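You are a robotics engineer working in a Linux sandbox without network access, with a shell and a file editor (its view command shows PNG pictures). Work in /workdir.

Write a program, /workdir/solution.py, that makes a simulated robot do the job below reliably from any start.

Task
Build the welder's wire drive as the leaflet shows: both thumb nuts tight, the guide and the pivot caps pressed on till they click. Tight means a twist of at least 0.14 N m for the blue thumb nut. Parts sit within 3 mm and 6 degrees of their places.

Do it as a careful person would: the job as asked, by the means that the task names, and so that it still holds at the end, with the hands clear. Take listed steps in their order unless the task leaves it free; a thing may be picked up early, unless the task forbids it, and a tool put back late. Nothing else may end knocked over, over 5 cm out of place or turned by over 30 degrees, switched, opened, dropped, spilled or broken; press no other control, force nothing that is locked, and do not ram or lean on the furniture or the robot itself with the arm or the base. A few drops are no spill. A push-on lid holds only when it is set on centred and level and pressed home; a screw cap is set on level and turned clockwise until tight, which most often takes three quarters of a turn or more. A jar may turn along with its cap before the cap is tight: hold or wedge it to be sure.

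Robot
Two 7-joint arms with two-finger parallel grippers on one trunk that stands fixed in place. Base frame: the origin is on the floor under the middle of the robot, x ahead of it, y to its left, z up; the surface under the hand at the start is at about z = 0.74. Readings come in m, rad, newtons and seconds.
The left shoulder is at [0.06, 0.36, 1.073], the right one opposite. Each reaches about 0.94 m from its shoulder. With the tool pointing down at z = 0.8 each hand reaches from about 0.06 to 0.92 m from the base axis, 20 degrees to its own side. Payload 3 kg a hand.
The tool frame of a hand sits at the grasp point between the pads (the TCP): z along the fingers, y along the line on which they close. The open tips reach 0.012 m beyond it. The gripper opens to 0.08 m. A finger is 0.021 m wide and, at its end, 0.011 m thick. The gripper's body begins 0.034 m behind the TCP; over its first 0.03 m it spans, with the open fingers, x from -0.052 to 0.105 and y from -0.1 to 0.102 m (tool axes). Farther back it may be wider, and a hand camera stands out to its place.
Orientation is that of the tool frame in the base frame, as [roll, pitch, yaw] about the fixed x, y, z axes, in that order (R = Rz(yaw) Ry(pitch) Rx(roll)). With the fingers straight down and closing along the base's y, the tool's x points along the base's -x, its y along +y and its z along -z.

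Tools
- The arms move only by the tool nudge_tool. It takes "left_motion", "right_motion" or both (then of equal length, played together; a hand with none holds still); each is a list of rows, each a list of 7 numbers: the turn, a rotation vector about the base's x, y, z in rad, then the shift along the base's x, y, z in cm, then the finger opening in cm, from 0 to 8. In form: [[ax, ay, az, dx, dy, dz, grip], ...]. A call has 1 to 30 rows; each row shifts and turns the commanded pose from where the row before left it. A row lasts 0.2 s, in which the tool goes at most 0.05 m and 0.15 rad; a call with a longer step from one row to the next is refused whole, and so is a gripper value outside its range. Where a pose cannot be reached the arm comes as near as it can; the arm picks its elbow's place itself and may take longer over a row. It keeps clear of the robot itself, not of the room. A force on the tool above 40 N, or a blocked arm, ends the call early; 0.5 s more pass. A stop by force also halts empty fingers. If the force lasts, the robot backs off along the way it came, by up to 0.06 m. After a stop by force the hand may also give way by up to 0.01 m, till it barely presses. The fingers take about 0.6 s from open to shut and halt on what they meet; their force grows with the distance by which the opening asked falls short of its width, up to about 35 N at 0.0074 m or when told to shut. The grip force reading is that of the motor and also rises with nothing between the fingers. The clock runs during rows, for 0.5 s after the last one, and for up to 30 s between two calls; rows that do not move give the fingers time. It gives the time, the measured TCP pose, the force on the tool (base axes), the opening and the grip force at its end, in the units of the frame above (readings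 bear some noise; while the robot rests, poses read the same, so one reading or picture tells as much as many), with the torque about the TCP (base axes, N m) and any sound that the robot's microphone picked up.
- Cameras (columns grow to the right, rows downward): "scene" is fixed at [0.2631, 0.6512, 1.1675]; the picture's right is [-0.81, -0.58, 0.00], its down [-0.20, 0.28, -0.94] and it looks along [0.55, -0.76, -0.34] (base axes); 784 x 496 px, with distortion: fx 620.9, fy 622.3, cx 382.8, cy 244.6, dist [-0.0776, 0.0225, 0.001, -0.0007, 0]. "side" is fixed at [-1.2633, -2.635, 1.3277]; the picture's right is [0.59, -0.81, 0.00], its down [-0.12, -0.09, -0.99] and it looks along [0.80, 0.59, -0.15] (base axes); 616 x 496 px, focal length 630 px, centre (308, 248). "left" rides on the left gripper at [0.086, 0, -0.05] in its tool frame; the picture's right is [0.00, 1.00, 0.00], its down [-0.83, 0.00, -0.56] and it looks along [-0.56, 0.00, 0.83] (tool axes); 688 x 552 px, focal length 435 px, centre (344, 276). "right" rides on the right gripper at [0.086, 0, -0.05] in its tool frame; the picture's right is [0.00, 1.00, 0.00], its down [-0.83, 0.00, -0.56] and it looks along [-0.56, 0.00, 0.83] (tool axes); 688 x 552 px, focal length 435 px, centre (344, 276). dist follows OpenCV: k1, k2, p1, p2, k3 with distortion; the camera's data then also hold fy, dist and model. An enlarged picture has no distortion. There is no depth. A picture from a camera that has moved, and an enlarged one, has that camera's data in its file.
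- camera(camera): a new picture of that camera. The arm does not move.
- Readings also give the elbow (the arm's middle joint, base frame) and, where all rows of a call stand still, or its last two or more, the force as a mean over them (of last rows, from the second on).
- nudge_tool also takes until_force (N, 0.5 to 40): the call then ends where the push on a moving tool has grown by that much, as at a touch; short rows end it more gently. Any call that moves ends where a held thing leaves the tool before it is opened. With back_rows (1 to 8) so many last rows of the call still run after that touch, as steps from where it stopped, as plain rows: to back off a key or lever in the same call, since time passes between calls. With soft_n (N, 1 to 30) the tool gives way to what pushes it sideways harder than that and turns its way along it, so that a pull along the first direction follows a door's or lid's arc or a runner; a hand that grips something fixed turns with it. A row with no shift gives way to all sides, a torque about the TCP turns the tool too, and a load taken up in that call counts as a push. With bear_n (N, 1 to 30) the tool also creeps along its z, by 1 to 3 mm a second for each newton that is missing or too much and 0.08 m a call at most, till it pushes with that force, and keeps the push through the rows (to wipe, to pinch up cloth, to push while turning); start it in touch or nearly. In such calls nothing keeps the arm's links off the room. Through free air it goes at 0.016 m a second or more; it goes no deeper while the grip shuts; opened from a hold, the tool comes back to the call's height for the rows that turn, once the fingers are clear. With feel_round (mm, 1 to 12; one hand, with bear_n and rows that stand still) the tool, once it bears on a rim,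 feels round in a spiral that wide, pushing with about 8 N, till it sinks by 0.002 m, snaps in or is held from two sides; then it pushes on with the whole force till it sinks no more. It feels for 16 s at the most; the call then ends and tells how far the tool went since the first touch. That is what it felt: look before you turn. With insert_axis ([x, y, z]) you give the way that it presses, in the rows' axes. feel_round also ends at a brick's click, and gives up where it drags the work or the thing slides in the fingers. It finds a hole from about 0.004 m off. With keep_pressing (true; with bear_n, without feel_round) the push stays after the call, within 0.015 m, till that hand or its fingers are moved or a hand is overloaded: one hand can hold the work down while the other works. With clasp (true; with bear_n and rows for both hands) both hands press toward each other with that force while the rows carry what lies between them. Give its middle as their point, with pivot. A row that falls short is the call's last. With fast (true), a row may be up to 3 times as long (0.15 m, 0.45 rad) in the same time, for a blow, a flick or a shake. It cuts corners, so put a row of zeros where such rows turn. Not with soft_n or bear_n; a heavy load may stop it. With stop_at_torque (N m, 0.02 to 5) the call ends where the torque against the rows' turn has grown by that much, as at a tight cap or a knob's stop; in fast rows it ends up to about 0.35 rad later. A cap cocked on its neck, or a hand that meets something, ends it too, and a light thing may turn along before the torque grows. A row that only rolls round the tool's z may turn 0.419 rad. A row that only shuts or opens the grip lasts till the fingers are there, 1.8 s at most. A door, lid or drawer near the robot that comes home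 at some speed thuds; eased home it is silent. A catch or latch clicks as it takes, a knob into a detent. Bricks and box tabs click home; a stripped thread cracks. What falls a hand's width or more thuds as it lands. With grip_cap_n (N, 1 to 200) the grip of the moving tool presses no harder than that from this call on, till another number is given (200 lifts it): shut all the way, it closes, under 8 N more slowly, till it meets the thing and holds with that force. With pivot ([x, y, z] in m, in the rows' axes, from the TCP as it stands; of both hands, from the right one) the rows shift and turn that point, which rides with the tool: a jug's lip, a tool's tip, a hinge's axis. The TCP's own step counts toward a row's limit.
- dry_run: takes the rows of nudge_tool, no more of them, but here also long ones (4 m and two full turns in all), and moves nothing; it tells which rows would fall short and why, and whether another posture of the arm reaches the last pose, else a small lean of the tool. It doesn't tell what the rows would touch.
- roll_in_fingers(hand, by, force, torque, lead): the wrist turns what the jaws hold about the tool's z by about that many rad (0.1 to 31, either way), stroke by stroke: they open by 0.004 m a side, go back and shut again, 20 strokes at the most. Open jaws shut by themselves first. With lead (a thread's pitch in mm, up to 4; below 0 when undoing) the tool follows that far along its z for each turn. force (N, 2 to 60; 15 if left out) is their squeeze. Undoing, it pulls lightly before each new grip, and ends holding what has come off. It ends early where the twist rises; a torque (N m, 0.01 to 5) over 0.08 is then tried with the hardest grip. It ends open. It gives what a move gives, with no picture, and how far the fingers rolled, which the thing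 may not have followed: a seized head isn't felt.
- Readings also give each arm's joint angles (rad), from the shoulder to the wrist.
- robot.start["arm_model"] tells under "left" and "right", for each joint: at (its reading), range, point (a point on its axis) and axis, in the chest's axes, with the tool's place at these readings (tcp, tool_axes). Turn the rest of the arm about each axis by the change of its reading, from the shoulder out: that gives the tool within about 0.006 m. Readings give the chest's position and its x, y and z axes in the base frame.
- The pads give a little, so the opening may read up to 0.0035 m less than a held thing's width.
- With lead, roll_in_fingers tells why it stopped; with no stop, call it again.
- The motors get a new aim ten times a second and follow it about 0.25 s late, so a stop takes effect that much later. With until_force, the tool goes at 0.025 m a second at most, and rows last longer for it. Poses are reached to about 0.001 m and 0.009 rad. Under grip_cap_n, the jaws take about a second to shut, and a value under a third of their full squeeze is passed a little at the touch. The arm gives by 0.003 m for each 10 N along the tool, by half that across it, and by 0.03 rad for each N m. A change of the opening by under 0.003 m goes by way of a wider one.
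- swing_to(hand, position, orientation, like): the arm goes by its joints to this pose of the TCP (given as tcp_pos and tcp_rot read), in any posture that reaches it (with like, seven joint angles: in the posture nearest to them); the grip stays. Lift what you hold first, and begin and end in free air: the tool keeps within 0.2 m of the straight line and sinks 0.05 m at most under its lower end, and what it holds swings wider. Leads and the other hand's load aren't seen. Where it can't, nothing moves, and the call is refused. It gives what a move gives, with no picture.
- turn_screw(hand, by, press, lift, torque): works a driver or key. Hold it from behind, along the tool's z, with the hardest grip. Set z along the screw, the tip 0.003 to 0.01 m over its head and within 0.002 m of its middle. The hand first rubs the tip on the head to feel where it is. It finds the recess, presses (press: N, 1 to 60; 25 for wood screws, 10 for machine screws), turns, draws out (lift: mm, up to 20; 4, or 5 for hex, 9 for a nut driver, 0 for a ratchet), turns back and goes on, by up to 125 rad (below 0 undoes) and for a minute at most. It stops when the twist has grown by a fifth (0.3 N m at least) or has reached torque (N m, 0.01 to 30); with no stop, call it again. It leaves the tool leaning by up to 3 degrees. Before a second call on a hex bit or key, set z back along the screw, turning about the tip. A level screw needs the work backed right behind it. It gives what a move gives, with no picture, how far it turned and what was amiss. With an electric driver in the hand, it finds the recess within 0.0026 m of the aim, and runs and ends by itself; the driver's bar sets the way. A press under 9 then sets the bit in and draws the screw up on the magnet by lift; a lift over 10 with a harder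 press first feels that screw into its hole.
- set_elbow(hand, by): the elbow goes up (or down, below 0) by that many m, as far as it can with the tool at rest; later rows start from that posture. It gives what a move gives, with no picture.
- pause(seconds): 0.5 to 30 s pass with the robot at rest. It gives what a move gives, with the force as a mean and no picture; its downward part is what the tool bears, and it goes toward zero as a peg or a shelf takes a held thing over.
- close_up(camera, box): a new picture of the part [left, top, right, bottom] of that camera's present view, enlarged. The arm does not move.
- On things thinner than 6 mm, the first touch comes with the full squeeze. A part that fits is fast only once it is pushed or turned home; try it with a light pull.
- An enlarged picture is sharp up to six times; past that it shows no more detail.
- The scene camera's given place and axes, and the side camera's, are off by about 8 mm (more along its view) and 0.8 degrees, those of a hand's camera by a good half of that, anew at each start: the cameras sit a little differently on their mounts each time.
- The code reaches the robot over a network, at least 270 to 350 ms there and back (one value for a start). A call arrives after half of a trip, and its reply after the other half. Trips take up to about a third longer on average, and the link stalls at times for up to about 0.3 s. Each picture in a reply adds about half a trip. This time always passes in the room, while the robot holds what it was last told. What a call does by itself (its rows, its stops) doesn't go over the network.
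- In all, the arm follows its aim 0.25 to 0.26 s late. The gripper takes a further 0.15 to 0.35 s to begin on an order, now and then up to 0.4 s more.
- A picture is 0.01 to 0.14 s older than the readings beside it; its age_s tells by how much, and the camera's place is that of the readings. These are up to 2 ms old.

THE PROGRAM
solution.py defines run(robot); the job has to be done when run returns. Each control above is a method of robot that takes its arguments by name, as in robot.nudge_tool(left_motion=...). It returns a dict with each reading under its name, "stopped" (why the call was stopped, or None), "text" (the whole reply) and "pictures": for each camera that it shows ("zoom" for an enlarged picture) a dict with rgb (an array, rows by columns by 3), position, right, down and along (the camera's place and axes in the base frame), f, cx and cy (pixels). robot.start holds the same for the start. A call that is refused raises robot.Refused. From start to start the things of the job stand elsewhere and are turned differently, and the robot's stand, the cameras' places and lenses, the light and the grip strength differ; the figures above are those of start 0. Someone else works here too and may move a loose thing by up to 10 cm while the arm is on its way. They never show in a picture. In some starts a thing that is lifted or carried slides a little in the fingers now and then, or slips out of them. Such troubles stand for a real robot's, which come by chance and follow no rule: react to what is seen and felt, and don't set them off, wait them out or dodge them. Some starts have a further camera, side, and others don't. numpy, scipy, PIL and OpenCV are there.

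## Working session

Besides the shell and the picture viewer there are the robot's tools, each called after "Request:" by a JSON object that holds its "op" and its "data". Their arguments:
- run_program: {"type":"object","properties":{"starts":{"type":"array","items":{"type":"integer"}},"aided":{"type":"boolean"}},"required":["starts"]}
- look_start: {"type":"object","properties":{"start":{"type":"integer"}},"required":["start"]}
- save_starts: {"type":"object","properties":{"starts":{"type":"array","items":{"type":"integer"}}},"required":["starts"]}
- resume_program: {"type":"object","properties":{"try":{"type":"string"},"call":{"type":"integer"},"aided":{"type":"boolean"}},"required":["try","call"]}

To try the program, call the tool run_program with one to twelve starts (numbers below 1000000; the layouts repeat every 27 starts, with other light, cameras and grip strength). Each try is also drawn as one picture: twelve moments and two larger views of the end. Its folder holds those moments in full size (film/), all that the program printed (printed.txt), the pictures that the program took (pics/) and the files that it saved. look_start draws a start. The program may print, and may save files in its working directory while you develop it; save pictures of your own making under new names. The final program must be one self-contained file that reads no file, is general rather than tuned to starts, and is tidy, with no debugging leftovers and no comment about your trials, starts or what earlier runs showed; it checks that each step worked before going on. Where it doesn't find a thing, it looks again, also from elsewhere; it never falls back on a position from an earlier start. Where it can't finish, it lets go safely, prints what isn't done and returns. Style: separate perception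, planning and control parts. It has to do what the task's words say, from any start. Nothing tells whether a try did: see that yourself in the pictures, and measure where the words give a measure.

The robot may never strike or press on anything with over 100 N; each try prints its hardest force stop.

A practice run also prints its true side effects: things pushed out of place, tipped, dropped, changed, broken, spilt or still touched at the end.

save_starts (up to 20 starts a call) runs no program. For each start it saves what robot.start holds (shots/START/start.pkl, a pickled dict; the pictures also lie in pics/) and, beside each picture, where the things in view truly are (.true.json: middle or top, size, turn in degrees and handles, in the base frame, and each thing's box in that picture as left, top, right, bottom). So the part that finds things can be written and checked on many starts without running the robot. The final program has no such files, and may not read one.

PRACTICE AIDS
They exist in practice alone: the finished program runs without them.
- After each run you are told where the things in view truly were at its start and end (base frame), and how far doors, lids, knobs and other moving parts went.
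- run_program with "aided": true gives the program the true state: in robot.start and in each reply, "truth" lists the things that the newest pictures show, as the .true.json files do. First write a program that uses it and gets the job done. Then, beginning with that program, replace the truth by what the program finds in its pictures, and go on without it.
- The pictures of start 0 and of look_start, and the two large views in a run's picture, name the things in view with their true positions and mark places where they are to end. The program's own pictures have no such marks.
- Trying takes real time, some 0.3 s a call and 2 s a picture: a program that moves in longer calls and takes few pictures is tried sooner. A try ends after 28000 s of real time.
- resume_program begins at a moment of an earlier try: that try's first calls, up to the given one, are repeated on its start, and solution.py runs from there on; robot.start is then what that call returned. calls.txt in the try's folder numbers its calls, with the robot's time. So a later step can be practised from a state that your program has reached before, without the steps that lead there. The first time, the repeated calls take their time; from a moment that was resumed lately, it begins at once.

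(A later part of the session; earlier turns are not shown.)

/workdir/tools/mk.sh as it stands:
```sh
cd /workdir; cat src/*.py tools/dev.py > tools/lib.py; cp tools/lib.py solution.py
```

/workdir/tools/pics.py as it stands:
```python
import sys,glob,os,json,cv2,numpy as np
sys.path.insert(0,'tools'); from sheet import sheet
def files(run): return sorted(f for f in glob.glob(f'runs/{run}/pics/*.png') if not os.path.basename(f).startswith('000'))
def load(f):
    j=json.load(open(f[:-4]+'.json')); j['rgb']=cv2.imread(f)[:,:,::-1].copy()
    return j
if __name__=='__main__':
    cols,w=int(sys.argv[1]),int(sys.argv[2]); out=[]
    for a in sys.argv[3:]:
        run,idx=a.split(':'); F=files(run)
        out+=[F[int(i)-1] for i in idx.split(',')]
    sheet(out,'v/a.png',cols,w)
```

```bash
cd /workdir; sed -n 1,290p src/e_job.py
```

```text
# ======================================================================================
# The job
# ======================================================================================

# Viewpoints as (distance, turn from the arm's bearing, lean).
PLATE_VIEWS = ((0.28, 0, 0), (0.21, 80, 0), (0.24, -50, 0), (0.20, -115, -10), (0.27, -180, -30), (0.22, -180, -5))
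BOARD_VIEWS = ((0.34, 0, -12), (0.23, -70, 0), (0.23, 85, 0), (0.26, 175, -25))
EXAMINING_VIEWS = ((70, 0), (0, -28), (-70, 0))
SEARCH_POINTS = ((0.72, 0.26), (0.72, 0.08), (0.72, 0.42), (0.62, 0.2), (0.82, 0.2))
FARTHEST_PART = 0.92
NUT_TORQUE = 0.2
MESHING_SWING = 11 * DEG
SEATED, ENGAGED = 2.5 * MM, 4 * MM  # the most height over a seat, the least depth on a pin
MOST_TRIES = 14


class Job:
    def __init__(self, robot):
        self.robot = robot
        self.hands = {side: Hand(robot, side) for side in SHOULDER}
        self.builder = self.helper = self.at_work = self.bench = None

    @property
    def travel_z(self):
        return (self.bench.plate.pos[2] if self.bench else TABLE_Z + PLATE_HEIGHT) + 96 * MM

    def go(self, hand, pose, opening=None):
        """Takes a hand over a pose, once the other one is out of its way."""
        for other in self.hands.values():
            if other is not hand and norm(other.pos - park_pose(other.side).pos) > 0.03:
                other.travel(park_pose(other.side), self.travel_z)
        self.at_work = hand
        hand.travel(pose.at_least(self.travel_z), self.travel_z, opening)

    def view_of(self, hand, point, distance, turn, lean):
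        self.go(hand, viewpoint(hand.side, point, distance, turn * DEG, lean * DEG))
        return hand.look()

    def views_round(self, sides):
        """Pictures of the table from one place after another."""
        for x, y in SEARCH_POINTS:
            for side in sides:
                point = np.array([x, y * np.sign(SHOULDER[side][1]), TABLE_Z])
                yield self.view_of(self.hands[side], point, 0.38, 0, -10)

    def first_views(self, sides):
        for side in sides:
            yield View(self.robot.start["pictures"][side], self.hands[side].mount)
        yield from self.views_round(sides)

    # ---- finding things

    def survey_plate(self):
        """Finds the plate, and calibrates the camera of the hand that is nearer to it."""
        z = TABLE_Z + PLATE_HEIGHT
        for view in self.first_views(("left", "right")):
            plate, _ = find_plate(view, z, [], 9 * MM)
            if plate is None:
                continue
            self.builder, self.helper = sorted(self.hands.values(), key=lambda hand: norm(SHOULDER[hand.side] - plate.pos))
            sightings = []
            for place in PLATE_VIEWS:
                view = self.view_of(self.builder, plate.pos, *place)
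                seen, screws = find_plate(view, z, [], 12 * MM)
                if seen and norm(seen.pos - plate.pos) > 25 * MM:
                    plate, sightings = seen, []
                sightings += [(view.picture, screws)] * bool(seen)
            if len(sightings) >= 4:
                mount, plate, residual = calibrate_on_plate(sightings, plate)
                note("calibrated", mount[:3] / MM, mount[3:] / DEG, plate.pos / MM, plate.yaw / DEG, residual)
                if residual < 0.6:
                    self.builder.mount, self.bench = mount, Bench(plate)
                    return
        raise Setback("the drive plate wasn't found")

    def survey_board(self):
        """Finds the board with its parts, and calibrates the helper's camera on them."""
        z, bench = self.bench.table_z + BOARD_HEIGHT, self.bench
        for view in self.first_views((self.helper.side, self.builder.side)):
            board, _ = find_board(view, z)
            for _ in range(3 if board else 0):
                view = self.view_of(self.helper, board.pos, *BOARD_VIEWS[0])
                bench.board, whole = find_board(view, z)
                board = bench.board or board
                if whole:
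                    parts = find_parts(view, grid_round(board.pos, 0.17, 1.2 * MM), bench.unfitted())
                    views = [view] + [self.view_of(self.helper, board.pos, *place) for place in BOARD_VIEWS[1:]]
                    mount, residual = calibrate_on_parts([view.picture for view in views], parts)
                    note("calibrated", mount[:3] / MM, mount[3:] / DEG, len(parts), residual)
                    if residual < 0.8:
                        self.helper.mount = mount
                        for view in views[::3]:
                            self.take_stock(View(view.picture, mount), untouched=True)
                        return
        raise Setback("the parts board wasn't found")

    def take_stock(self, view, untouched=False):
        """Brings the list of loose parts up to date with what this picture shows. A part that turns
        up off the board, or may have fallen over, is looked at from close by."""
        bench = self.bench
        board, whole = find_board(view, bench.board.pos[2])
        if whole and (untouched or norm(board.pos - bench.board.pos) > 15 * MM):
            bench.board = board
        places = bench.on_surface(grid_round(bench.corners().mean(axis=0), 0.38, 1.2 * MM))
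        distance = np.minimum(*(norm(places[:, :2] - shoulder[:2]) for shoulder in SHOULDER.values()))
        places = places[(distance < FARTHEST_PART) & (places[:, 0] < bench.far_edge + 50 * MM)]
        fitted = [Part(seat.kind, seat.on(bench.plate)) for seat in bench.fitted]
        seen = find_parts(view, places, bench.unfitted(), fitted)
        unseen = [known for known in bench.loose if not any(known.is_at(part) for part in seen)]
        for part in seen:
            may_lie = not untouched and any(kind.standing is part.kind for kind in FALLEN)
            if not bench.knows(part) and (may_lie or abs(part.pose.pos[2] - bench.board.pos[2]) > MM):
                part = self.examine(part)
            if part:
                bench.enter(part, unseen)
        fallen = [kind for kind in FALLEN if kind.standing in bench.missing() and not untouched]
        for part in find_parts(view, places[view.clear_of_fingers(places)], fallen, fitted + bench.loose):
            if part.kind.standing in bench.missing() and (part := self.examine(part)):
                bench.enter(part, [])
        note("stock", bench)

    def examine(self, part):
        """The part as it shows from close by and from three sides, or None if it is none."""
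        middle, views = part.pose.place(part.kind.middle), []
        hand = min(self.hands.values(), key=lambda hand: norm(SHOULDER[hand.side] - middle))
        for turn, lean in EXAMINING_VIEWS:
            self.go(hand, viewpoint(hand.side, middle, 0.2, turn * DEG, lean * DEG))
            views.append(hand.zoom_on(part.kind, part.pose, 28 * MM))
        return identify(views, [kind for kind in LOOKS if kind.standing is part.kind.standing], middle)

    def search_parts(self):
        """Looks for the missing parts: first where a hand was last at work, then all over the table."""
        bench, hand = self.bench, self.at_work
        spot = bench.on_surface(hand.pos)
        views = chain((self.view_of(hand, spot, 0.27, turn, 0) for turn in (0, 80)),
                      (self.view_of(self.helper, bench.board.pos, 0.38, *place[1:]) for place in BOARD_VIEWS[:2]),
                      (self.view_of(self.builder, bench.plate.pos, 0.32, *place[1:]) for place in PLATE_VIEWS[:4]),
                      self.views_round([self.builder.side]), self.views_round([self.helper.side]))
        for view in views:
            self.take_stock(view)
            if not bench.missing():
                return

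    def measure_plate(self, view):
        """Takes the plate's pose from its screws in this picture; tells whether that could be done."""
        bench = self.bench
        plate, screws = find_plate(view, bench.plate.pos[2], bench.fitted, 1.5 * MM, bench.plate)
        if not plate or (plate_shift(plate, bench.plate) > 6 * MM and len(screws) < 3):
            return False
        note("plate", (plate.pos - bench.plate.pos) / MM, wrap(plate.yaw - bench.plate.yaw) / DEG)
        bench.plate = plate
        return True

    def follow_plate(self):
        """Measures the plate again from where the builder is, or else from elsewhere."""
        hand, middle = self.builder, self.bench.plate.pos
        views = chain([hand.look()], (self.view_of(hand, middle, far + 0.04, *place) for far, *place in PLATE_VIEWS),
                      self.views_round([hand.side]))
        if not any(self.measure_plate(view) for view in views):
            raise Setback("the drive plate isn't where it was")

    def look_for(self, hand, part, strictness):
        """The part's pose as the hand over it sees it; a setback if it has moved."""
        kind, known = part.kind, part.pose
        seen = locate(hand.zoom_on(kind, known, 16 * MM), kind, known, 12 * MM, strictness=strictness)
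        if seen and norm(seen.pos - known.pos) < 4 * MM and abs(seen.yaw - known.yaw) < 6 * DEG:
            return seen
        self.bench.loose.remove(part)
        if seen and self.bench.is_on_pin(part):
            self.bench.loose.append(Part(kind, seen))
        raise Setback(f"the {kind.name} isn't where it was")

    # ---- taking and setting down

    def take(self, plan):
        """Grips a part as planned, after a look from above and another from close by."""
        hand, part, grip = self.hands[plan.side], plan.part, plan.grip
        self.go(hand, plan.pick, grip.opening)
        seen = self.look_for(hand, part, 0.9)
        goal = grip_pose(seen, grip, plan.pick.yaw + seen.yaw - part.pose.yaw, plan.pick.lean)
        part.pose = seen
        hand.travel(goal.raised(GUIDE.height + 10 * MM - grip.tips), hand.pos[2])
        if not part.kind.fall:
            self.look_for(hand, part, 0.5)
        self.bench.loose.remove(part)
        if hand.lower(goal, force=5, slow=0):
            raise Setback(f"the fingers met something beside the {part.kind.name}")
        hand.set_opening(0.0)
        if not hand.holds(grip):
            hand.set_opening(grip.opening)
            raise Setback(f"the {part.kind.name} wasn't gripped well")
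        view = hand.zoom_on(part.kind, seen, 10 * MM)
        hand.hold, hand.last_seen, hand.clicked = Hold.of(part, grip, hand.pose), (view, hand.pose), False
        note("hold", hand.hold.within.pos / MM, hand.hold.within.yaw / DEG)

    def check_hold(self, hand):
        """Looks at the held part again, and allows for how far it has slid in the fingers."""
        hold = hand.hold
        if not hand.holds(hold.grip):
            raise Setback(f"the {hold.kind.name} has left the fingers")
        view = hand.zoom_on(hold.kind, hold.part_at(hand.pose), 10 * MM)
        sunk, pitch, match = slide_in_hand(hold, *hand.last_seen, view)
        note("slide", sunk / MM, pitch / DEG, match)
        if abs(sunk) > 0.6 * MM:
            hold.within, hand.last_seen = hold.within.raised(-sunk), (view, hand.pose)
        if match < 0.25 or abs(pitch) > 5 * DEG:
            raise Setback(f"the {hold.kind.name} has turned in the fingers")

    def carry(self, hand, goal):
        """Brings the held part over the place where the hand is to set it down."""
        path = plan_carry(hand.side, self.bench, hand.hold, hand.pose, goal)
        note("path", [int(pose.pos[2] / MM) for pose in path])
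        hand.go_along([(path[0], 15 * MM)] + [(pose, 25 * MM) for pose in path[1:]])

    def let_go(self, hand):
        hand.set_opening(replace(hand.hold.grip, askew=0.0).opening)
        hand.hold = None
        hand.travel(hand.pose.at_least(self.travel_z), self.travel_z)

    def set_down(self, hand, goal):
        """Lowers the held part till it stands, and lets go of it."""
        hold = hand.hold
        hand.lower(goal.raised(-3 * MM), force=3, slow=12 * MM)
        part = Part(hold.kind, hold.part_at(hand.pose))
        note("set down", (hand.pos - goal.pos) / MM)
        if not self.bench.is_on_pin(part):
            part.pose.pos = self.bench.on_surface(part.pose.pos)
        self.bench.loose.append(part)
        self.let_go(hand)

    def stage(self, plan):
        """Sets a part down where the builder can take it better."""
        hand = self.hands[plan.side]
        self.take(plan)
        self.carry(hand, hand.hold.tool_at(plan.target, plan.place.yaw))
        self.check_hold(hand)
        self.set_down(hand, hand.hold.tool_at(plan.target, plan.place.yaw))

    def tip_up(self, plan):
        """Tips a fallen part back toward its foot and lets go of it; the next look shows how it stands."""
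        hand, over = self.hands[plan.side], plan.place.raised(TIPPING_ROOM)
        self.take(plan)
        self.carry(hand, replace(over, lean=plan.pick.lean))
        hand.go_along([(replace(over, lean=plan.pick.lean), 15 * MM), (over, 15 * MM)])
        hand.lower(plan.place.raised(-5 * MM), force=2.5, slow=15 * MM)
        note("tipped", (hand.pos - plan.place.pos) / MM, hand.pose.lean / DEG)
        self.let_go(hand)

    def empty_hands(self):
        """Puts what a hand still holds back where it was taken from."""
        for hand in self.hands.values():
            if hand.hold and hand.opening > 6 * MM:
                rise = passing_height(self.bench, hand.hold, hand.pose) - hand.pos[2]
                if rise > 5 * MM and hand.lift(rise, force=10):
                    self.bench.loose.append(Part(hand.hold.kind, hand.hold.part_at(hand.pose)))
                    self.let_go(hand)
                else:
                    self.carry(hand, hand.hold.taken_at)
                    self.set_down(hand, hand.hold.taken_at)
            hand.hold = None

    # ---- fitting

    def height(self, seat):
        """How far the held part is over its seat."""
        return self.builder.hold.part_at(self.builder.pose).pos[2] - seat.on(self.bench.plate).pos[2]

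    def draw_plate_near(self):
        """Draws the plate by a shaft toward the builder, if some seat is beyond its reach."""
        hand, bench = self.builder, self.bench
        if plan := plan_pull(hand.side, bench):
            self.go(hand, plan[0], SHAFT_GRIP.opening)
            self.follow_plate()
        if plan := plan_pull(hand.side, bench):
            pose, shift = plan
            note("PULL", pose.pos / MM, pose.yaw / DEG, pose.lean / DEG, shift / MM)
            self.go(hand, pose, SHAFT_GRIP.opening)
            if not hand.lower(pose, force=5, slow=0):
                hand.set_opening(0.0)
                if hand.holds(SHAFT_GRIP):
                    hand.follow([(pose.shifted(shift), 3 * MM)], until_force=33)
                    bench.plate = Pose(bench.plate.pos + (hand.pos - pose.pos) * LEVEL, bench.plate.yaw)
                hand.set_opening(SHAFT_GRIP.opening)
            self.go(hand, hand.pose)
            self.follow_plate()

    def aim_at(self, seat, plan):
        """Brings the held part over its seat, as the plate shows from there; gives the hand's yaw."""
```

```bash
cd /workdir; sed -n 290,540p src/e_job.py; cat tools/plansim.py; cat tools/d.sh tools/e.sh
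```

```text
        """Brings the held part over its seat, as the plate shows from there; gives the hand's yaw."""
        hand, bench = self.builder, self.bench
        self.carry(hand, hand.hold.tool_at(plan.target, plan.place.yaw))
        view = hand.look()
        note("platescore", plate_score(view, bench.plate, bench.fitted))
        in_place = self.measure_plate(view) or is_plate_at(view, bench.plate, bench.fitted)
        if not in_place or norm(seat.on(bench.plate).pos - plan.target.pos) > 8 * MM:
            self.empty_hands()
            self.go(hand, viewpoint(hand.side, bench.plate.pos, 0.32, 0.0, 0.0))
            self.follow_plate()
            raise Setback("the drive plate has moved")
        self.check_hold(hand)
        return hand.hold.tool_at(seat.on(bench.plate), plan.place.yaw).yaw

    def fit(self, seat, plan):
        """Takes a part and fits it. One that sticks on its pin, or has slipped off over it, is let go and looked at."""
        hand = self.builder
        self.take(plan)
        try:
            self.put_on(seat, self.aim_at(seat, plan))
            finished = True
        except Setback:
            if not self.is_left_at(seat):
                raise
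            finished = seat.kind not in FASTENED
        self.let_go(hand)
        self.follow_plate()
        self.check_seat(seat, finished)

    def put_on(self, seat, yaw):
        if seat.kind is NUT:
            self.screw_on(seat, yaw)
        elif seat.kind in SNAPPING:
            self.slide_on(seat, yaw, seat.pin_length - 2.5 * MM)
            self.press_home(seat)
        else:
            self.slide_on(seat, yaw, SEATED)

    def is_left_at(self, seat):
        hand = self.builder
        if not hand.hold or norm((hand.hold.part_at(hand.pose).pos - seat.on(self.bench.plate).pos) * LEVEL) > 8 * MM:
            return False
        return not hand.holds(hand.hold.grip) or (seat.kind not in FASTENED and self.height(seat) < seat.pin_length - ENGAGED)

    def seen_on_pin(self, seat):
        """The pose of a part on this seat's pin, as seen from one side after another; None if there is none."""
        hand, target, pose = self.builder, seat.on(self.bench.plate), None
        for turn in (None, 80, -50):
            if turn:
                self.go(hand, viewpoint(hand.side, target.pos, 0.2, turn * DEG, 0.0))
            seen = find_on_pin(hand.zoom_on(seat.kind, target, 15 * MM), seat, self.bench.plate)
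            note("SEEN", seat.kind, seen and (seen.pos - target.pos)[2] / MM, seen and (seen.yaw - target.yaw) / DEG)
            pose = seen or pose
            if seen and is_seated(seen, target):
                break
        return pose

    def check_seat(self, seat, finished):
        """Sees that a part stays on its seat without the hand. One that is only halfway on counts as loose."""
        bench, pose = self.bench, self.seen_on_pin(seat)
        if pose is None:
            raise Setback(f"the {seat} isn't on its pin")
        if not (finished and is_seated(pose, seat.on(bench.plate))):
            bench.loose.append(Part(seat.kind, pose))
            raise Setback(f"the {seat} isn't down on its seat")
        bench.fitted.append(seat)

    def slide_on(self, seat, yaw, deep_enough):
        """Lowers the held part over its pin. It feels for the pin, or turns the part past what it rests on."""
        hand, kind, target, swing = self.builder, seat.kind, seat.on(self.bench.plate), 0.0

        def is_down():
            return self.height(seat) < deep_enough or hand.clicked

        for attempt in range(8):
            goal = hand.hold.tool_at(replace(target, yaw=target.yaw + swing), yaw).raised(-3 * MM)
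            hand.lower(goal, force=4, slow=seat.pin_length + 7 * MM)
            if not is_down() and self.height(seat) < seat.pin_length - ENGAGED:
                note("harder", self.height(seat) / MM)
                hand.work_down(goal, MESHING_SWING * (kind is PINION), force=9)
            if not hand.holds(hand.hold.grip) or (attempt in (1, 4) and not is_down()):
                self.check_hold(hand)
            height = self.height(seat)
            note("height", height / MM, "off", (hand.hold.part_at(hand.pose).pos - seat.on(self.bench.plate).pos)[:2] / MM)
            if is_down():
                return
            if kind is PINION and height < 13 * MM:
                yaw += MESHING_SWING * (-1) ** attempt
                hand.lift(8 * MM, force=15)
            elif kind is ARM and height < 14 * MM:
                on_stop_pin = height < 9.5 * MM
                swing = np.clip(swing + 3 * DEG * np.sign(seat.x) * (1 if on_stop_pin else -1), -6 * DEG, 6 * DEG)
                hand.lift(5 * MM, force=15)
            else:
                hand.play(STILL * 5, bear_n=10, feel_round=3 + attempt // 2, insert_axis=[0, 0, -1])
                note("height", self.height(seat) / MM, "off", (hand.hold.part_at(hand.pose).pos - seat.on(self.bench.plate).pos)[:2] / MM)
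                if is_down():
                    return
                if self.height(seat) < height - 2 * MM:
                    target.pos[:2] = hand.hold.part_at(hand.pose).pos[:2]
                else:
                    hand.lift(6 * MM, force=15)
        raise Setback(f"the {seat} won't go down")

    def press_home(self, seat):
        """Presses harder and harder till the part clicks; without a click it has to stand a light pull."""
        hand = self.builder
        for force in (16, 24, 32):
            if not hand.clicked:
                hand.follow([(hand.pose.raised(-self.height(seat) - 12 * MM), 1.6 * MM)], until_force=force)
                note("pressed", self.height(seat) / MM)
        if not hand.clicked and not (self.height(seat) < SEATED and self.stands_a_pull()):
            raise Setback(f"the {seat} won't click")

    def stands_a_pull(self):
        hand = self.builder
        return hand.follow([(hand.pose.raised(5 * MM), 0.3 * MM)], until_force=3) and hand.holds(hand.hold.grip)

    def screw_on(self, seat, yaw):
        """Turns the held nut down its stud, stroke by stroke, and tightens it."""
        hand, axis = self.builder, seat.on(self.bench.plate)
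        grip, lean, thread = hand.hold.grip, hand.hold.taken_at.lean, seat.pin_length
        hand.lower(hand.hold.tool_at(axis, yaw).raised(thread - 5 * MM), force=3, slow=10 * MM)
        note("height", self.height(seat) / MM, "off", (hand.hold.part_at(hand.pose).pos - axis.pos)[:2] / MM)
        high, low = turning_range(hand.side, axis, grip, lean, self.bench.obstacles())
        note("range", high / DEG, low / DEG)
        turned = 0.0
        while turned * THREAD_PITCH / (2 * np.pi) < 1.7 * thread:
            if not hand.holds(grip):
                raise Setback("the thumb nut has left the fingers")
            start = hand.pose
            stopped = hand.twist(low - start.yaw, THREAD_PITCH, stop_at_torque=0.15, bear_n=3)
            turned += max(start.yaw - hand.pose.yaw, 0.3)
            note("turned", turned / DEG, self.height(seat) / MM, "off", (hand.pos - axis.pos)[:2] / MM)
            if stopped and self.tighten():
                if turned * THREAD_PITCH / (2 * np.pi) > 0.5 * thread:
                    return
                break
            strain = 0.15 * MM * np.array(hand.reading("contact_force"))
            axis.pos[:2] += 0.6 * (hand.hold.part_at(hand.pose).pos + strain - axis.pos)[:2]
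            nut = axis.raised(max(0.0, thread - turned * THREAD_PITCH / (2 * np.pi)))
            self.grip_anew(nut, high)
        self.unscrew(axis, turned, high, low)
        raise Setback(f"the {seat} won't screw down")

    def grip_anew(self, nut, yaw):
        """Opens the fingers, swings the hand round the nut to this yaw and grips it again."""
        hand, hold = self.builder, self.builder.hold
        hand.set_opening(hold.grip.opening)
        goal = grip_pose(nut, hold.grip, yaw, hold.taken_at.lean)
        if abs(goal.lean) < 2 * DEG:
            hand.twist(yaw - hand.pose.yaw, 0.0)
        hand.follow([(goal, 5 * MM)])
        hand.set_opening(0.0)
        hold.within = Hold.of(Part(NUT, nut), hold.grip, hand.pose).within

    def tighten(self):
        """Twists the nut on in small steps; tells whether it comes to bear the full torque at rest."""
        hand, torques = self.builder, []
        for _ in range(30):
            hand.twist(-0.03, THREAD_PITCH, settle=2)
            torques.append(hand.reading("moment")[2])
            note("torque", torques[-1], hand.pose.yaw / DEG)
            if sum(torques[-3:]) / 3 > NUT_TORQUE or torques[-1] > 1.35 * NUT_TORQUE:
                return True
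        return False

    def unscrew(self, axis, angle, high, low):
        hand = self.builder
        for _ in range(int(np.ceil(min(angle, 4 * np.pi) / (high - low))) + 1):
            self.grip_anew(hand.hold.part_at(hand.pose), low)
            hand.twist(high - low, THREAD_PITCH, stop_at_torque=0.5)

    # ---- the whole job

    def next_move(self, seat):
        """The next transfer for this seat. A part that has fallen over, or onto the plate, goes first."""
        bench = self.bench
        parts = [part for part in bench.loose if part.kind.standing is seat.kind]
        astray = [part for part in parts if part.kind.fall or part.pose.pos[2] > bench.plate.pos[2] - MM]
        return (plan_next_move(self.builder.side, bench, seat, astray)
                or plan_next_move(self.builder.side, bench, seat, parts))

    def build(self, seat):
        """Brings a part to its seat; after a setback it looks again and starts anew."""
        trouble = None
        for _ in range(MOST_TRIES):
            try:
                self.empty_hands()
                if self.bench.missing():
                    self.search_parts()
                plan = self.next_move(seat)
                note("PLAN", seat.kind, plan)
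                if plan is None:
                    break
                if plan.to_seat:
                    return self.fit(seat, plan)
                if plan.target:
                    self.stage(plan)
                else:
                    self.tip_up(plan)
            except Setback as setback:
                note("SETBACK", setback)
                trouble = setback
        raise Setback(trouble or f"no hand can take a {seat.kind.name}")

    def mind_pop(self):
        """A part that was heard to pop off has to be fitted again."""
        hand, bench = self.builder, self.bench
        snapped = [seat for seat in bench.fitted if seat.kind in SNAPPING]
        if hand.popped_at is not None and snapped:
            seat = min(snapped, key=lambda seat: norm(seat.on(bench.plate).pos - hand.popped_at))
            bench.fitted.remove(seat)
            if pose := self.seen_on_pin(seat):
                bench.loose.append(Part(seat.kind, pose))
        hand.popped_at = None

    def build_all(self):
        for _ in range(len(SEATS) + 3):
            for seat in self.open_seats()[:1]:
                self.build(seat)
                self.mind_pop()

    def open_seats(self):
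        return [seat for seat in SEATS if not self.bench or seat not in self.bench.fitted]

    def stand_clear(self):
        """Sets down what is still held, and takes both hands back from the work."""
        with suppress(Setback):
            self.empty_hands()
        for hand in self.hands.values():
            with suppress(Setback):
                if hand.hold:
                    self.set_down(hand, hand.pose.raised(self.bench.table_z - hand.hold.part_at(hand.pose).pos[2]))
                hand.travel(park_pose(hand.side), self.travel_z)


def run(robot):
    job = Job(robot)
    try:
        job.survey_plate()
        job.survey_board()
        job.draw_plate_near()
        job.build_all()
    except Setback as setback:
        print("Stopped:", setback)
    job.stand_clear()
    for seat in job.open_seats():
        print("Not done:", seat)
import os,sys,time; os.environ['NO_NOTES']='1'; sys.path.insert(0,'tools')
from lib import *
from lay import things
for s in map(int,sys.argv[1:]):
    b=true_bench(things(s)); out=[]; t=time.time()
    for seat in SEATS:
        o=fmt(seat.kind)
        for _ in range(3):
            plan=plan_next_move("left",b,seat,[p for p in b.loose if p.kind is seat.kind])
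            if plan is None: o+=' NONE'; part=[p for p in b.loose if p.kind is seat.kind][0]; break
            part=plan.part; g=plan.grip
            extra=plan.cost-abs(plan.pick.lean)/8/DEG-2*(g is not seat.kind.grips[0])-abs(g.askew)/15/DEG
            o+=f" {plan.side[0]}{plan.pick.lean/DEG:.0f}"+(f"w{g.width/MM:.0f}" if g is not seat.kind.grips[0] else '')+(f"a{g.askew/DEG:.0f}" if g.askew else '')+'!'*int(extra>1.5)+'T'*int(plan.target.pos[2]<0.75)
            if plan.to_seat: break
            part.pose=plan.target
        if seat.kind is NUT and plan: h,l=turning_range('left',seat.on(b.plate),plan.grip,plan.pick.lean,b.obstacles()); o+=f'({(h-l)/DEG:.0f})'
        b.loose.remove(part); b.fitted.append(seat); out.append(o)
    print(s,f'{time.time()-t:.0f}s',', '.join(out),flush=True)
#!/bin/sh
# drop test summary
for f in runs/$1_start*/notes.txt; do echo "== $(basename $(dirname $f)) $(head -1 $(dirname $f)/printed.txt | cut -c1-80)"; awk '/^pic /{pic=$2} /^DROPTEST/{if(on)print " ..."; sub(/^DROPTEST /,""); printf "  L%d %s:", NR, $0; on=1; ex=0; next} on&&/^identify/{if(pic!=lp){ex++; lp=pic}} on&&/^PLAN/{if(ex)printf " ex%d", ex; ex=0; if($3=="None")printf " NOPLAN"; else {k=""; if(match($0,/[a-z]+F[0-9]+/))k=substr($0,RSTART,RLENGTH); match($0,/at \[[^]]*\]/); at=substr($0,RSTART+3,RLENGTH-3); printf " %s%s%s", ($0~/seat True/?"fit":"move"), k, at}} on&&/^SETBACK/&&!/let fall/{printf " !%s", substr($0,length($0)-16)} on&&/^SEEN/{printf " seen%s", $3; if($3!="None"&&$3<3.2){print " OK p" pic; on=0}} END{if(on)print " END p" pic}' $f | tr -s ' ' | sed 's/\.[0-9]*\([] ]\)/\1/g' | cut -c1-420; done
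#!/bin/sh
# events only
for f in runs/$1_start*/notes.txt; do echo "== $f $(head -2 $(dirname $f)/printed.txt | tr '\n' ';' | cut -c1-120)"; awk '/^PLAN/{k=$2 " " substr($3,1,1) $12; pl=$0; sub(/.* at /,"",pl); if(d){print "     next: " k " " pl; d=0}} /^play.*held thing left/{match($0,/p\[[^]]*\]/); print "  DROP " k " " pl " stop " substr($0,RSTART,RLENGTH) " line " NR; d=1; next} /^SETBACK/&&!/held thing left/{print "  " k ": " $0 " line " NR; d=1} /heard: (pop|crack)/{print "  POP/CRACK line " NR} /^RIGHT/{print}' $f | tr -s ' ' | cut -c1-170; done
```

```bash
cd /workdir; for f in runs/02[0-2]_start*/notes.txt; do awk -v F=$(basename $(dirname $f)) '/^pic /{pic=$2} /^identify/{m=($3+$4)/2; if(!(pic in seen)){seen[pic]=1; order[++n]=pic}; if(m>best[pic,$2]){best[pic,$2]=m; pos[pic,$2]=$5" "$6" "$7" "$8}; kinds[pic]=(index(kinds[pic]" "," "$2" ")?kinds[pic]:kinds[pic]" "$2)} END{for(i=1;i<=n;i++){p=order[i]; c=split(kinds[p],ks," "); s=""; bb=0; for(j=1;j<=c;j++){ if(best[p,ks[j]]>bb){bb=best[p,ks[j]]; bk=ks[j]} }; for(j=1;j<=c;j++) if(best[p,ks[j]]>0.6*bb) s=s sprintf(" %s=%.2f",ks[j],best[p,ks[j]]); print F, p, s, pos[p,bk]}}' $f; done | cut -c1-170 | head -120; cat tools/t_fall.py | head -50
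```

```text
020_start208 38  guide=0.82 [796.44 -12.09 760.12] 94.06
020_start212 35  armF6=0.17 [842.32 56.19 740.3 ]
020_start212 37  arm=0.80 [839.74 74.77 760.3 ]
020_start216 105  arm=0.27 armF3=0.22 armF4=0.17 armF5=0.19 armF6=0.18 [ 914.64 -109.11 760.3
020_start216 109  arm=0.42 [883.88 -96.31 760.3 ]
020_start216 113  arm=0.26 armF3=0.24 armF4=0.17 armF5=0.20 armF6=0.20 [ 914.77 -109.1 760.3
020_start216 117  arm=0.41 [883.86 -96.29 760.3 ]
020_start216 121  arm=0.26 armF3=0.24 armF4=0.16 armF5=0.20 [ 914.64 -108.97 760.3
020_start216 125  arm=0.24 armF3=0.22 armF4=0.22 armF5=0.19 armF6=0.21 [ 914.39 -109.26 760.3
020_start216 128  arm=0.26 armF3=0.22 armF4=0.19 armF5=0.19 armF6=0.18 [ 914.46 -109. 760.3
020_start216 131  armF3=0.11 [ 893.05 -185.52 740.3
020_start216 137  arm=0.57 [ 927.55 -110.96 760.3
021_start216 61  pinion=0.69 [776.63 132.4 786.57] 0.00
021_start216 66  pinion=0.68 [776.01 132.59 786.57] 0.00
021_start216 82  guide=0.80 [733.7 -33.23 760.57] 26.88
021_start216 154  arm=0.80 [682.47 20.16 740.57] 179.32
021_start244 92  arm=0.78 [807.32 -39.58 760.25] 271.17
021_start248 77  arm=0.79 [ 788.85 -139.98 759.92]
021_start251 92  arm=0.77 [812.8 -60.27 760.29] 277.73
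021_start253 26  gear=0.26 [664.37 76.95 740.2 ]
021_start253 28  guide=0.24 guideF0=0.20 guideF1=0.20 guideF2=0.22 [774.8 272.05 786.2 ]
021_start253 42  arm=0.31 [864.46 -67.4 740.2 ]
021_start253 47  guideF2=0.20 [696.28 243.02 786.2 ]
021_start253 49  roll=0.18 [938.22 298.65 740.2 ]
021_start253 52  gear=0.26 [659. 72.11 740.2 ]
021_start253 57  guideF0=0.22 guideF1=0.24 guideF2=0.26 [770.35 236.3 740.2 ]
021_start253 61  arm=0.32 [864.5 -66.26 740.2 ]
021_start253 63  gear=0.26 [664.24 77.73 740.2 ]
021_start253 71  guide=0.30 guideF1=0.23 guideF2=0.18 [772.57 217.65 740.2 ]
021_start253 73  gear=0.25 [659.06 71.92 740.2 ]
021_start255 91  arm=0.80 [613.89 -98.42 759.82] 332.40
021_start256 41  guide=0.82 [ 713.78 -208.31 760.
022_start216 32  gear=0.62 [822.98 -30.43 760.59] 0.00
022_start216 60  guide=0.81 [737.41 -3.99 760.59] 26.88
022_start216 67  guide=0.82 [779.29 60.74 740.59] 26.88
022_start216 73  guide=0.83 [779.32 60.77 740.59] 26.88
022_start216 82  guide=0.81 [779.91 60.19 740.59] 26.88
022_start216 91  guide=0.81 [779.28 60.01 740.59] 26.88
022_start216 100  guide=0.82 [779.42 60.77 740.59] 26.88
022_start216 109  guide=0.81 [779.6 60.74 740.59] 26.88
022_start216 118  guide=0.82 [779.19 60.2 740.59] 26.88
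022_start216 127  guide=0.81 [779.38 60.87 740.59] 26.88
022_start216 136  guide=0.81 [779.38 60.94 740.59] 26.88
022_start216 145  guide=0.81 [780.1 60.28 740.59] 26.88
022_start216 154  guide=0.81 [779.38 60.88 740.59] 26.88
022_start244 17  gear=0.36 gearF7=0.49 gearF8=0.59 gearF9=0.44 [702.96 81.79 740.13] 86.22
022_start244 22  gearF7=0.48 gearF8=0.59 gearF9=0.45 gearF10=0.39 [703.2 81.77 740.13] 91.97
022_start252 20  arm=0.32 armF6=0.21 [799.61 -90.77 739.95] 100.60
022_start252 24  gear=0.49 gearF7=0.41 gearF8=0.36 gearF9=0.32 [717.68 177.96 739.95] 0.00
022_start252 38  arm=0.33 armF6=0.21 [799.91 -90.6 739.95] 98.41
022_start252 42  gear=0.46 gearF7=0.43 gearF8=0.34 gearF9=0.33 gearF10=0.30 gearF11=0.30 [717.91 178.16 739.95] 0.00
022_start252 48  armF4=0.16 armF5=0.15 armF6=0.21 [801.46 -81.83 739.95] 187.67
022_start252 52  gear=0.48 gearF7=0.42 gearF8=0.35 gearF9=0.30 gearF11=0.30 [718.08 177.56 739.95] 0.00
022_start252 58  arm=0.31 armF6=0.21 [799.23 -90.94 739.95] 98.41
022_start252 62  gear=0.47 gearF7=0.38 gearF8=0.36 gearF9=0.32 gearF10=0.31 gearF11=0.30 [718.72 177.44 739.95] 0.00
022_start252 67  arm=0.32 armF6=0.21 [799.44 -91.07 739.95] 102.78
022_start252 71  gear=0.49 gearF7=0.41 gearF8=0.36 gearF9=0.32 [718.15 177.41 739.95] 0.00
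022_start252 77  arm=0.32 armF6=0.23 [798.97 -91.25 739.95] 102.78
022_start252 80  gear=0.49 gearF7=0.41 gearF8=0.34 gearF9=0.30 gearF10=0.29 gearF11=0.31 [718.41 177.83 739.95] 0.00
022_start252 90  arm=0.33 armF6=0.22 [800.45 -91.73 739.95] 102.78
022_start252 93  pinion=0.41 pinionF12=0.42 pinionF13=0.25 pinionF15=0.26 pinionF16=0.29 [755.58 -96.58 759.95] 129.30
022_start252 98  pinion=0.73 pinionF12=0.54 pinionF13=0.48 pinionF14=0.46 [607.86 4.11 759.95] 0.00
022_start252 101  gear=0.18 gearF7=0.21 gearF8=0.20 gearF9=0.21 gearF10=0.20 gearF11=0.18 [747.28 224.18 739.95] 68.97
022_start252 106  arm=0.33 [800.23 -91.93 739.95] 100.60
022_start252 110  guide=0.34 guideF0=0.27 guideF1=0.31 guideF2=0.27 [627.71 263.7 785.95] 94.06
022_start252 114  pinion=0.28 pinionF12=0.35 pinionF13=0.38 pinionF14=0.38 pinionF15=0.35 pinionF16=0.36 [765.61 -96.2 739.95] 166.14
022_start252 127  pinion=0.41 pinionF12=0.37 pinionF13=0.34 pinionF14=0.31 pinionF15=0.30 pinionF16=0.30 [ 757.44 -102.19 759.95]
022_start252 133  arm=0.78 [802.07 -89.94 759.95] 96.22
022_start252 137  arm=0.79 [802.08 -89.3 759.95] 96.22
022_start252 141  pinion=0.73 pinionF12=0.56 pinionF13=0.46 pinionF14=0.45 [607.3 3.76 759.95] 0.00
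022_start252 145  guideF2=0.26 [646.08 160.09 739.95] 94.92
022_start252 153  pinion=0.73 pinionF12=0.54 pinionF13=0.51 [607.47 3.51 759.95] 0.00
022_start252 157  arm=0.79 [795.44 102.91 759.95] 273.36
022_start252 161  gear=0.17 gearF7=0.20 gearF8=0.22 gearF9=0.18 gearF10=0.24 gearF11=0.23 [740.09 228.14 739.95] 91.98
022_start252 166  gear=0.21 gearF7=0.21 gearF8=0.22 gearF9=0.21 gearF10=0.22 gearF11=0.19 [724.23 226.48 739.95] 126.47
022_start252 170  arm=0.79 [795.52 103.08 759.95] 273.36
022_start253 17  gear=0.47 gearF7=0.42 gearF8=0.39 gearF9=0.34 gearF10=0.32 [716.83 100.46 740.17] 0.00
022_start253 23  guide=0.43 guideF0=0.27 guideF1=0.31 guideF2=0.32 [679.48 289.58 786.17] 26.88
022_start253 37  gear=0.49 gearF7=0.43 gearF8=0.34 gearF9=0.34 [709.41 166.41 740.17] 0.00
022_start253 43  guideF0=0.30 guideF1=0.22 guideF2=0.24 [917.6 269.2 740.17] 180.05
022_start253 57  pinion=0.64 pinionF12=0.54 pinionF13=0.54 pinionF14=0.45 pinionF15=0.41 [656.97 235.49 740.17] 0.00
022_start253 60  guide=0.34 guideF0=0.29 guideF1=0.38 guideF2=0.34 [933.13 197.83 740.17] 0.00
022_start253 63  arm=0.80 [847.07 -42.92 760.17] 284.29
022_start253 77  guide=0.80 [718.36 181.02 740.17] 13.44
022_start253 87  guide=0.79 [717.99 181.13 740.17] 13.44
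022_start253 96  guide=0.79 [718.7 181.17 740.17] 13.44
import sys,os,re; os.environ['NO_NOTES']='1'; sys.path.insert(0,'/workdir/tools'); os.chdir('/workdir')
from lib import *
from pics import files,load
def mounts(run):
    L=[l for l in open(f'runs/{run}/notes.txt') if l.startswith('calibrated')]
    out=[]
    for l in L:
        a=re.findall(r'\[([^]]*)\]',l); out.append(np.r_[np.array(a[0].split(),float)*MM,np.array(a[1].split(),float)*DEG])
    return dict(zip(('left','right'),out))
def sides(run): return [l.split()[2] for l in open(f'runs/{run}/notes.txt') if l.startswith('pic ')]
def view(run,i): return View(load(files(run)[i-1]),mounts(run)[sides(run)[i-1]])
NAMES={k:fmt(k) for k in LOOKS}
GS=[k for k in LOOKS if k.standing is GUIDE]; AS=[k for k in LOOKS if k.standing is ARM]
def tile(v,p,kind,pose,rad=0.03,S=380):
    uv=v.project(p); r=rad*v.scale(p); k=S/2/r; M=np.float32([[k,0,S/2-uv[0]*k],[0,k,S/2-uv[1]*k]])
    im=cv2.warpAffine(v.rgb,M,(S,S),flags=cv2.INTER_CUBIC)[:,:,::-1].copy()
    if pose:
        for q in v.project(pose.place(LOOKS[kind].outline[:,0])): cv2.circle(im,tuple(np.int32(M@np.r_[q,1])),1,(0,255,0),-1)
        cv2.putText(im,NAMES[kind],(5,20),0,0.7,(0,0,255),2)
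    return im
def trial(run,idx,p,kinds,rad=0.03):
    out=[]
    for i in idx:
        v=view(run,i); res=[]
        for k in kinds:
            r=search(v,k,grid_round(np.array(p),0.03,0.8*MM))
            if r: res.append((r[0][1],k,refine(v,k,r[0][0])))
        print(i,[(NAMES[k],round(s,2),np.round(q.pos[:2]*1000,1).tolist(),round(q.yaw/DEG)) for s,k,q in res])
        s,k,q=max(res,key=lambda r:r[0]-LOOKS[r[1]].least) if res else (0,None,None)
        out.append(tile(v,np.array(p)+0.012*UP,k,q,rad))
    return out
def save(out,cols=4):
    while len(out)%cols: out.append(out[0]*0)
    cv2.imwrite('v/a.png',np.vstack([np.hstack(out[k:k+cols]) for k in range(0,len(out),cols)]))
if __name__=='__main__':
    out=trial('015_start139',[39,41,43,44],[0.682,-0.002,0.76],GS,0.022)
    out+=trial('015_start147',[98,99,100,101],[0.637,-0.045,0.76],AS,0.045)
    save(out)
```

```bash
cd /workdir; mkdir -p old/src_022; cp src/*.py old/src_022/; (time python3 tools/plansim.py 0 1 2 3 4 5 6 7 8 9 10 11 12 13 > /tmp/ps_a0.txt) 2>&1 | grep real & sh tools/mk.sh; python3 tools/plansim.py 14 15 16 17 18 19 20 21 22 23 24 25 26 > /tmp/ps_a1.txt; wait; cat /tmp/ps_a0.txt /tmp/ps_a1.txt | cut -c1-230
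```

```text
real	0m34.671s
0 5s gear l4, gear r-20T l0, pinion l4, guide r0 l0, roll r0 l0, roll r0 l0, nut r0 l0(295), nut r-4 l0(295), arm r-20w63T l0, arm r-36w15a15T l0, cap r0 l0, cap r0 l0
1 2s gear l0, gear l0, pinion l0, guide l0, roll l0, roll r0 l0, nut l0(295), nut r0 l0(295), arm r8! l0, arm l12w63 l0, cap l0, cap r0 l0
2 2s gear l0, gear r0 l0, pinion l0, guide r0 l0, roll r0 l0, roll r0 l0, nut r0 l0(295), nut r0 l0(295), arm r0 l0!, arm r12! l0, cap l0, cap r0 l0
3 3s gear l0, gear l0, pinion l0, guide l0, roll l4, roll r0 l0, nut l0(295), nut r0 l0(295), arm r8w63! l0!, arm l-28w63! l0, cap r0 l0, cap r4 l0
4 3s gear l0, gear l0, pinion l0, guide r12 l0, roll l0, roll r0 l0, nut l0(295), nut l0(295), arm r4w15 l0, arm l-32w63 l0, cap l4, cap r0 l0
5 3s gear l4, gear l4, pinion l0, guide r-24 l0, roll l0, roll l4, nut l0(295), nut l4(295), arm r0 l0, arm r-40w63 l0, cap l0, cap r0 l0
6 2s gear l0, gear l8, pinion l4, guide r0 l0, roll r0 l0, roll r0 l0, nut r0 l0(295), nut r0 l0(295), arm r0 l4!, arm r8! l0, cap r0 l4, cap r0 l0
7 2s gear l4, gear l8, pinion l0, guide l8, roll r0 l0, roll r0 l0, nut r0 l0(295), nut r0 l0(295), arm r0 l0, arm r12w63 l0, cap r0 l0, cap r0 l0
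8 1s gear l4, gear l-4, pinion l0, guide r12! l0, roll l-4, roll r0 l0, nut l4(295), nut r0 l0(295), arm l4!, arm r8! l0, cap r0 l0, cap r0 l0
9 1s gear l4, gear l0, pinion l0, guide l0, roll l0, roll l0, nut l0(295), nut l4(295), arm r0! l0, arm l0! l0, cap l0, cap r0 l0
10 3s gear l0, gear l-4, pinion l0, guide l8, roll r0 l0, roll r0 l0, nut r0 l0(295), nut r-4 l0(295), arm l-16w63 l0, arm r-20w63! l0, cap l0, cap r-20! l0
11 2s gear l0, gear l4, pinion l0, guide l0, roll l0, roll l0, nut l0(295), nut r0 l0(295), arm r4! l0, arm l12w63 l0, cap l4, cap r0 l0
12 3s gear l-4, gear l0, pinion l0, guide l0, roll l0, roll l0, nut l0(295), nut r0 l0(295), arm r0 l0!, arm l-16w63! l0, cap l8, cap l12
13 2s gear l4, gear l4, pinion r0 l0, guide l4, roll r0 l0, roll r0 l0, nut r0 l0(295), nut r0 l0(295), arm r-4 l0, arm r12w63 l0, cap r0 l0, cap r-16! l0
14 2s gear l0, gear l-4, pinion l0, guide r0 l0, roll l0, roll l0, nut l0(295), nut l0(295), arm r0 l0, arm l-32w63! l0, cap l0, cap l4
15 2s gear l0, gear l8, pinion l0, guide r0 l0, roll r0 l0, roll r0 l0, nut r0 l0(295), nut r0 l0(295), arm r0! l0, arm r4! l0, cap r0 l0, cap r0 l0
16 3s gear l4, gear l0!, pinion l8, guide l0, roll l0, roll r0 l0, nut l4(230), nut r0 l0(295), arm r12w63 l0, arm l-20w63 l0, cap r0 l0, cap r0 l0
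17 2s gear l0, gear l8, pinion l0, guide r0 l0, roll l0, roll r0 l0, nut l4(295), nut r0 l0(295), arm r-20 l0, arm r8w63 l4, cap r0 l0, cap r0 l4
18 2s gear l0, gear l0, pinion l0, guide l8, roll r0 l0, roll r0 l0, nut r0 l0(295), nut r0 l0(295), arm r8! l0, arm r8w63 l0, cap l0, cap r0 l0
19 2s gear l4, gear l0, pinion l0, guide l0, roll l0, roll l0, nut l0(295), nut l0(295), arm r0! l0, arm l-16w63! l0, cap l0, cap r0 l0
20 4s gear l-4, gear l12, pinion l0, guide r4w12 l0, roll r0 l0, roll r0 l0, nut r0 l0(295), nut r0 l0(295), arm r12 l0!, arm r-20w63! l4!, cap r0 l0, cap r0 l4
21 1s gear l-4, gear l0, pinion l0, guide r0 l0, roll r0 l0, roll r0 l0, nut l0(295), nut r0 l0(295), arm l0!, arm r-16w63 l0, cap l0, cap r8 l0
22 4s gear l-4, gear l0, pinion l0, guide l0, roll l0, roll r0 l0, nut l4(295), nut r0 l0(295), arm r12w63 l0!, arm r-28w63 l-40w63!, cap r0 l0, cap r0 l8
23 3s gear l0, gear l0, pinion l0, guide r0 l0, roll l0, roll l0, nut l0(295), nut l0(295), arm r8! l0, arm l-16w63! l0, cap l0, cap l12
24 1s gear l4, gear l0, pinion l0, guide l0, roll l0, roll r0 l0, nut l0(295), nut r0 l0(295), arm l4!, arm r8! l0, cap r0 l0, cap r0 l0
25 4s gear l0, gear l0, pinion l0, guide r0 l0, roll r0 l0, roll r0 l0, nut r0 l0(295), nut r0 l0(295), arm r12w63 l0, arm r-32w63 l0, cap l12, cap r0 l0
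26 4s gear l0, gear l8, pinion l4, guide r4 l0, roll l0, roll r0 l8, nut l4(295), nut r0 l8!(105), arm r8 l0, arm r-32w63 l-16!, cap l0, cap r0 l12
```

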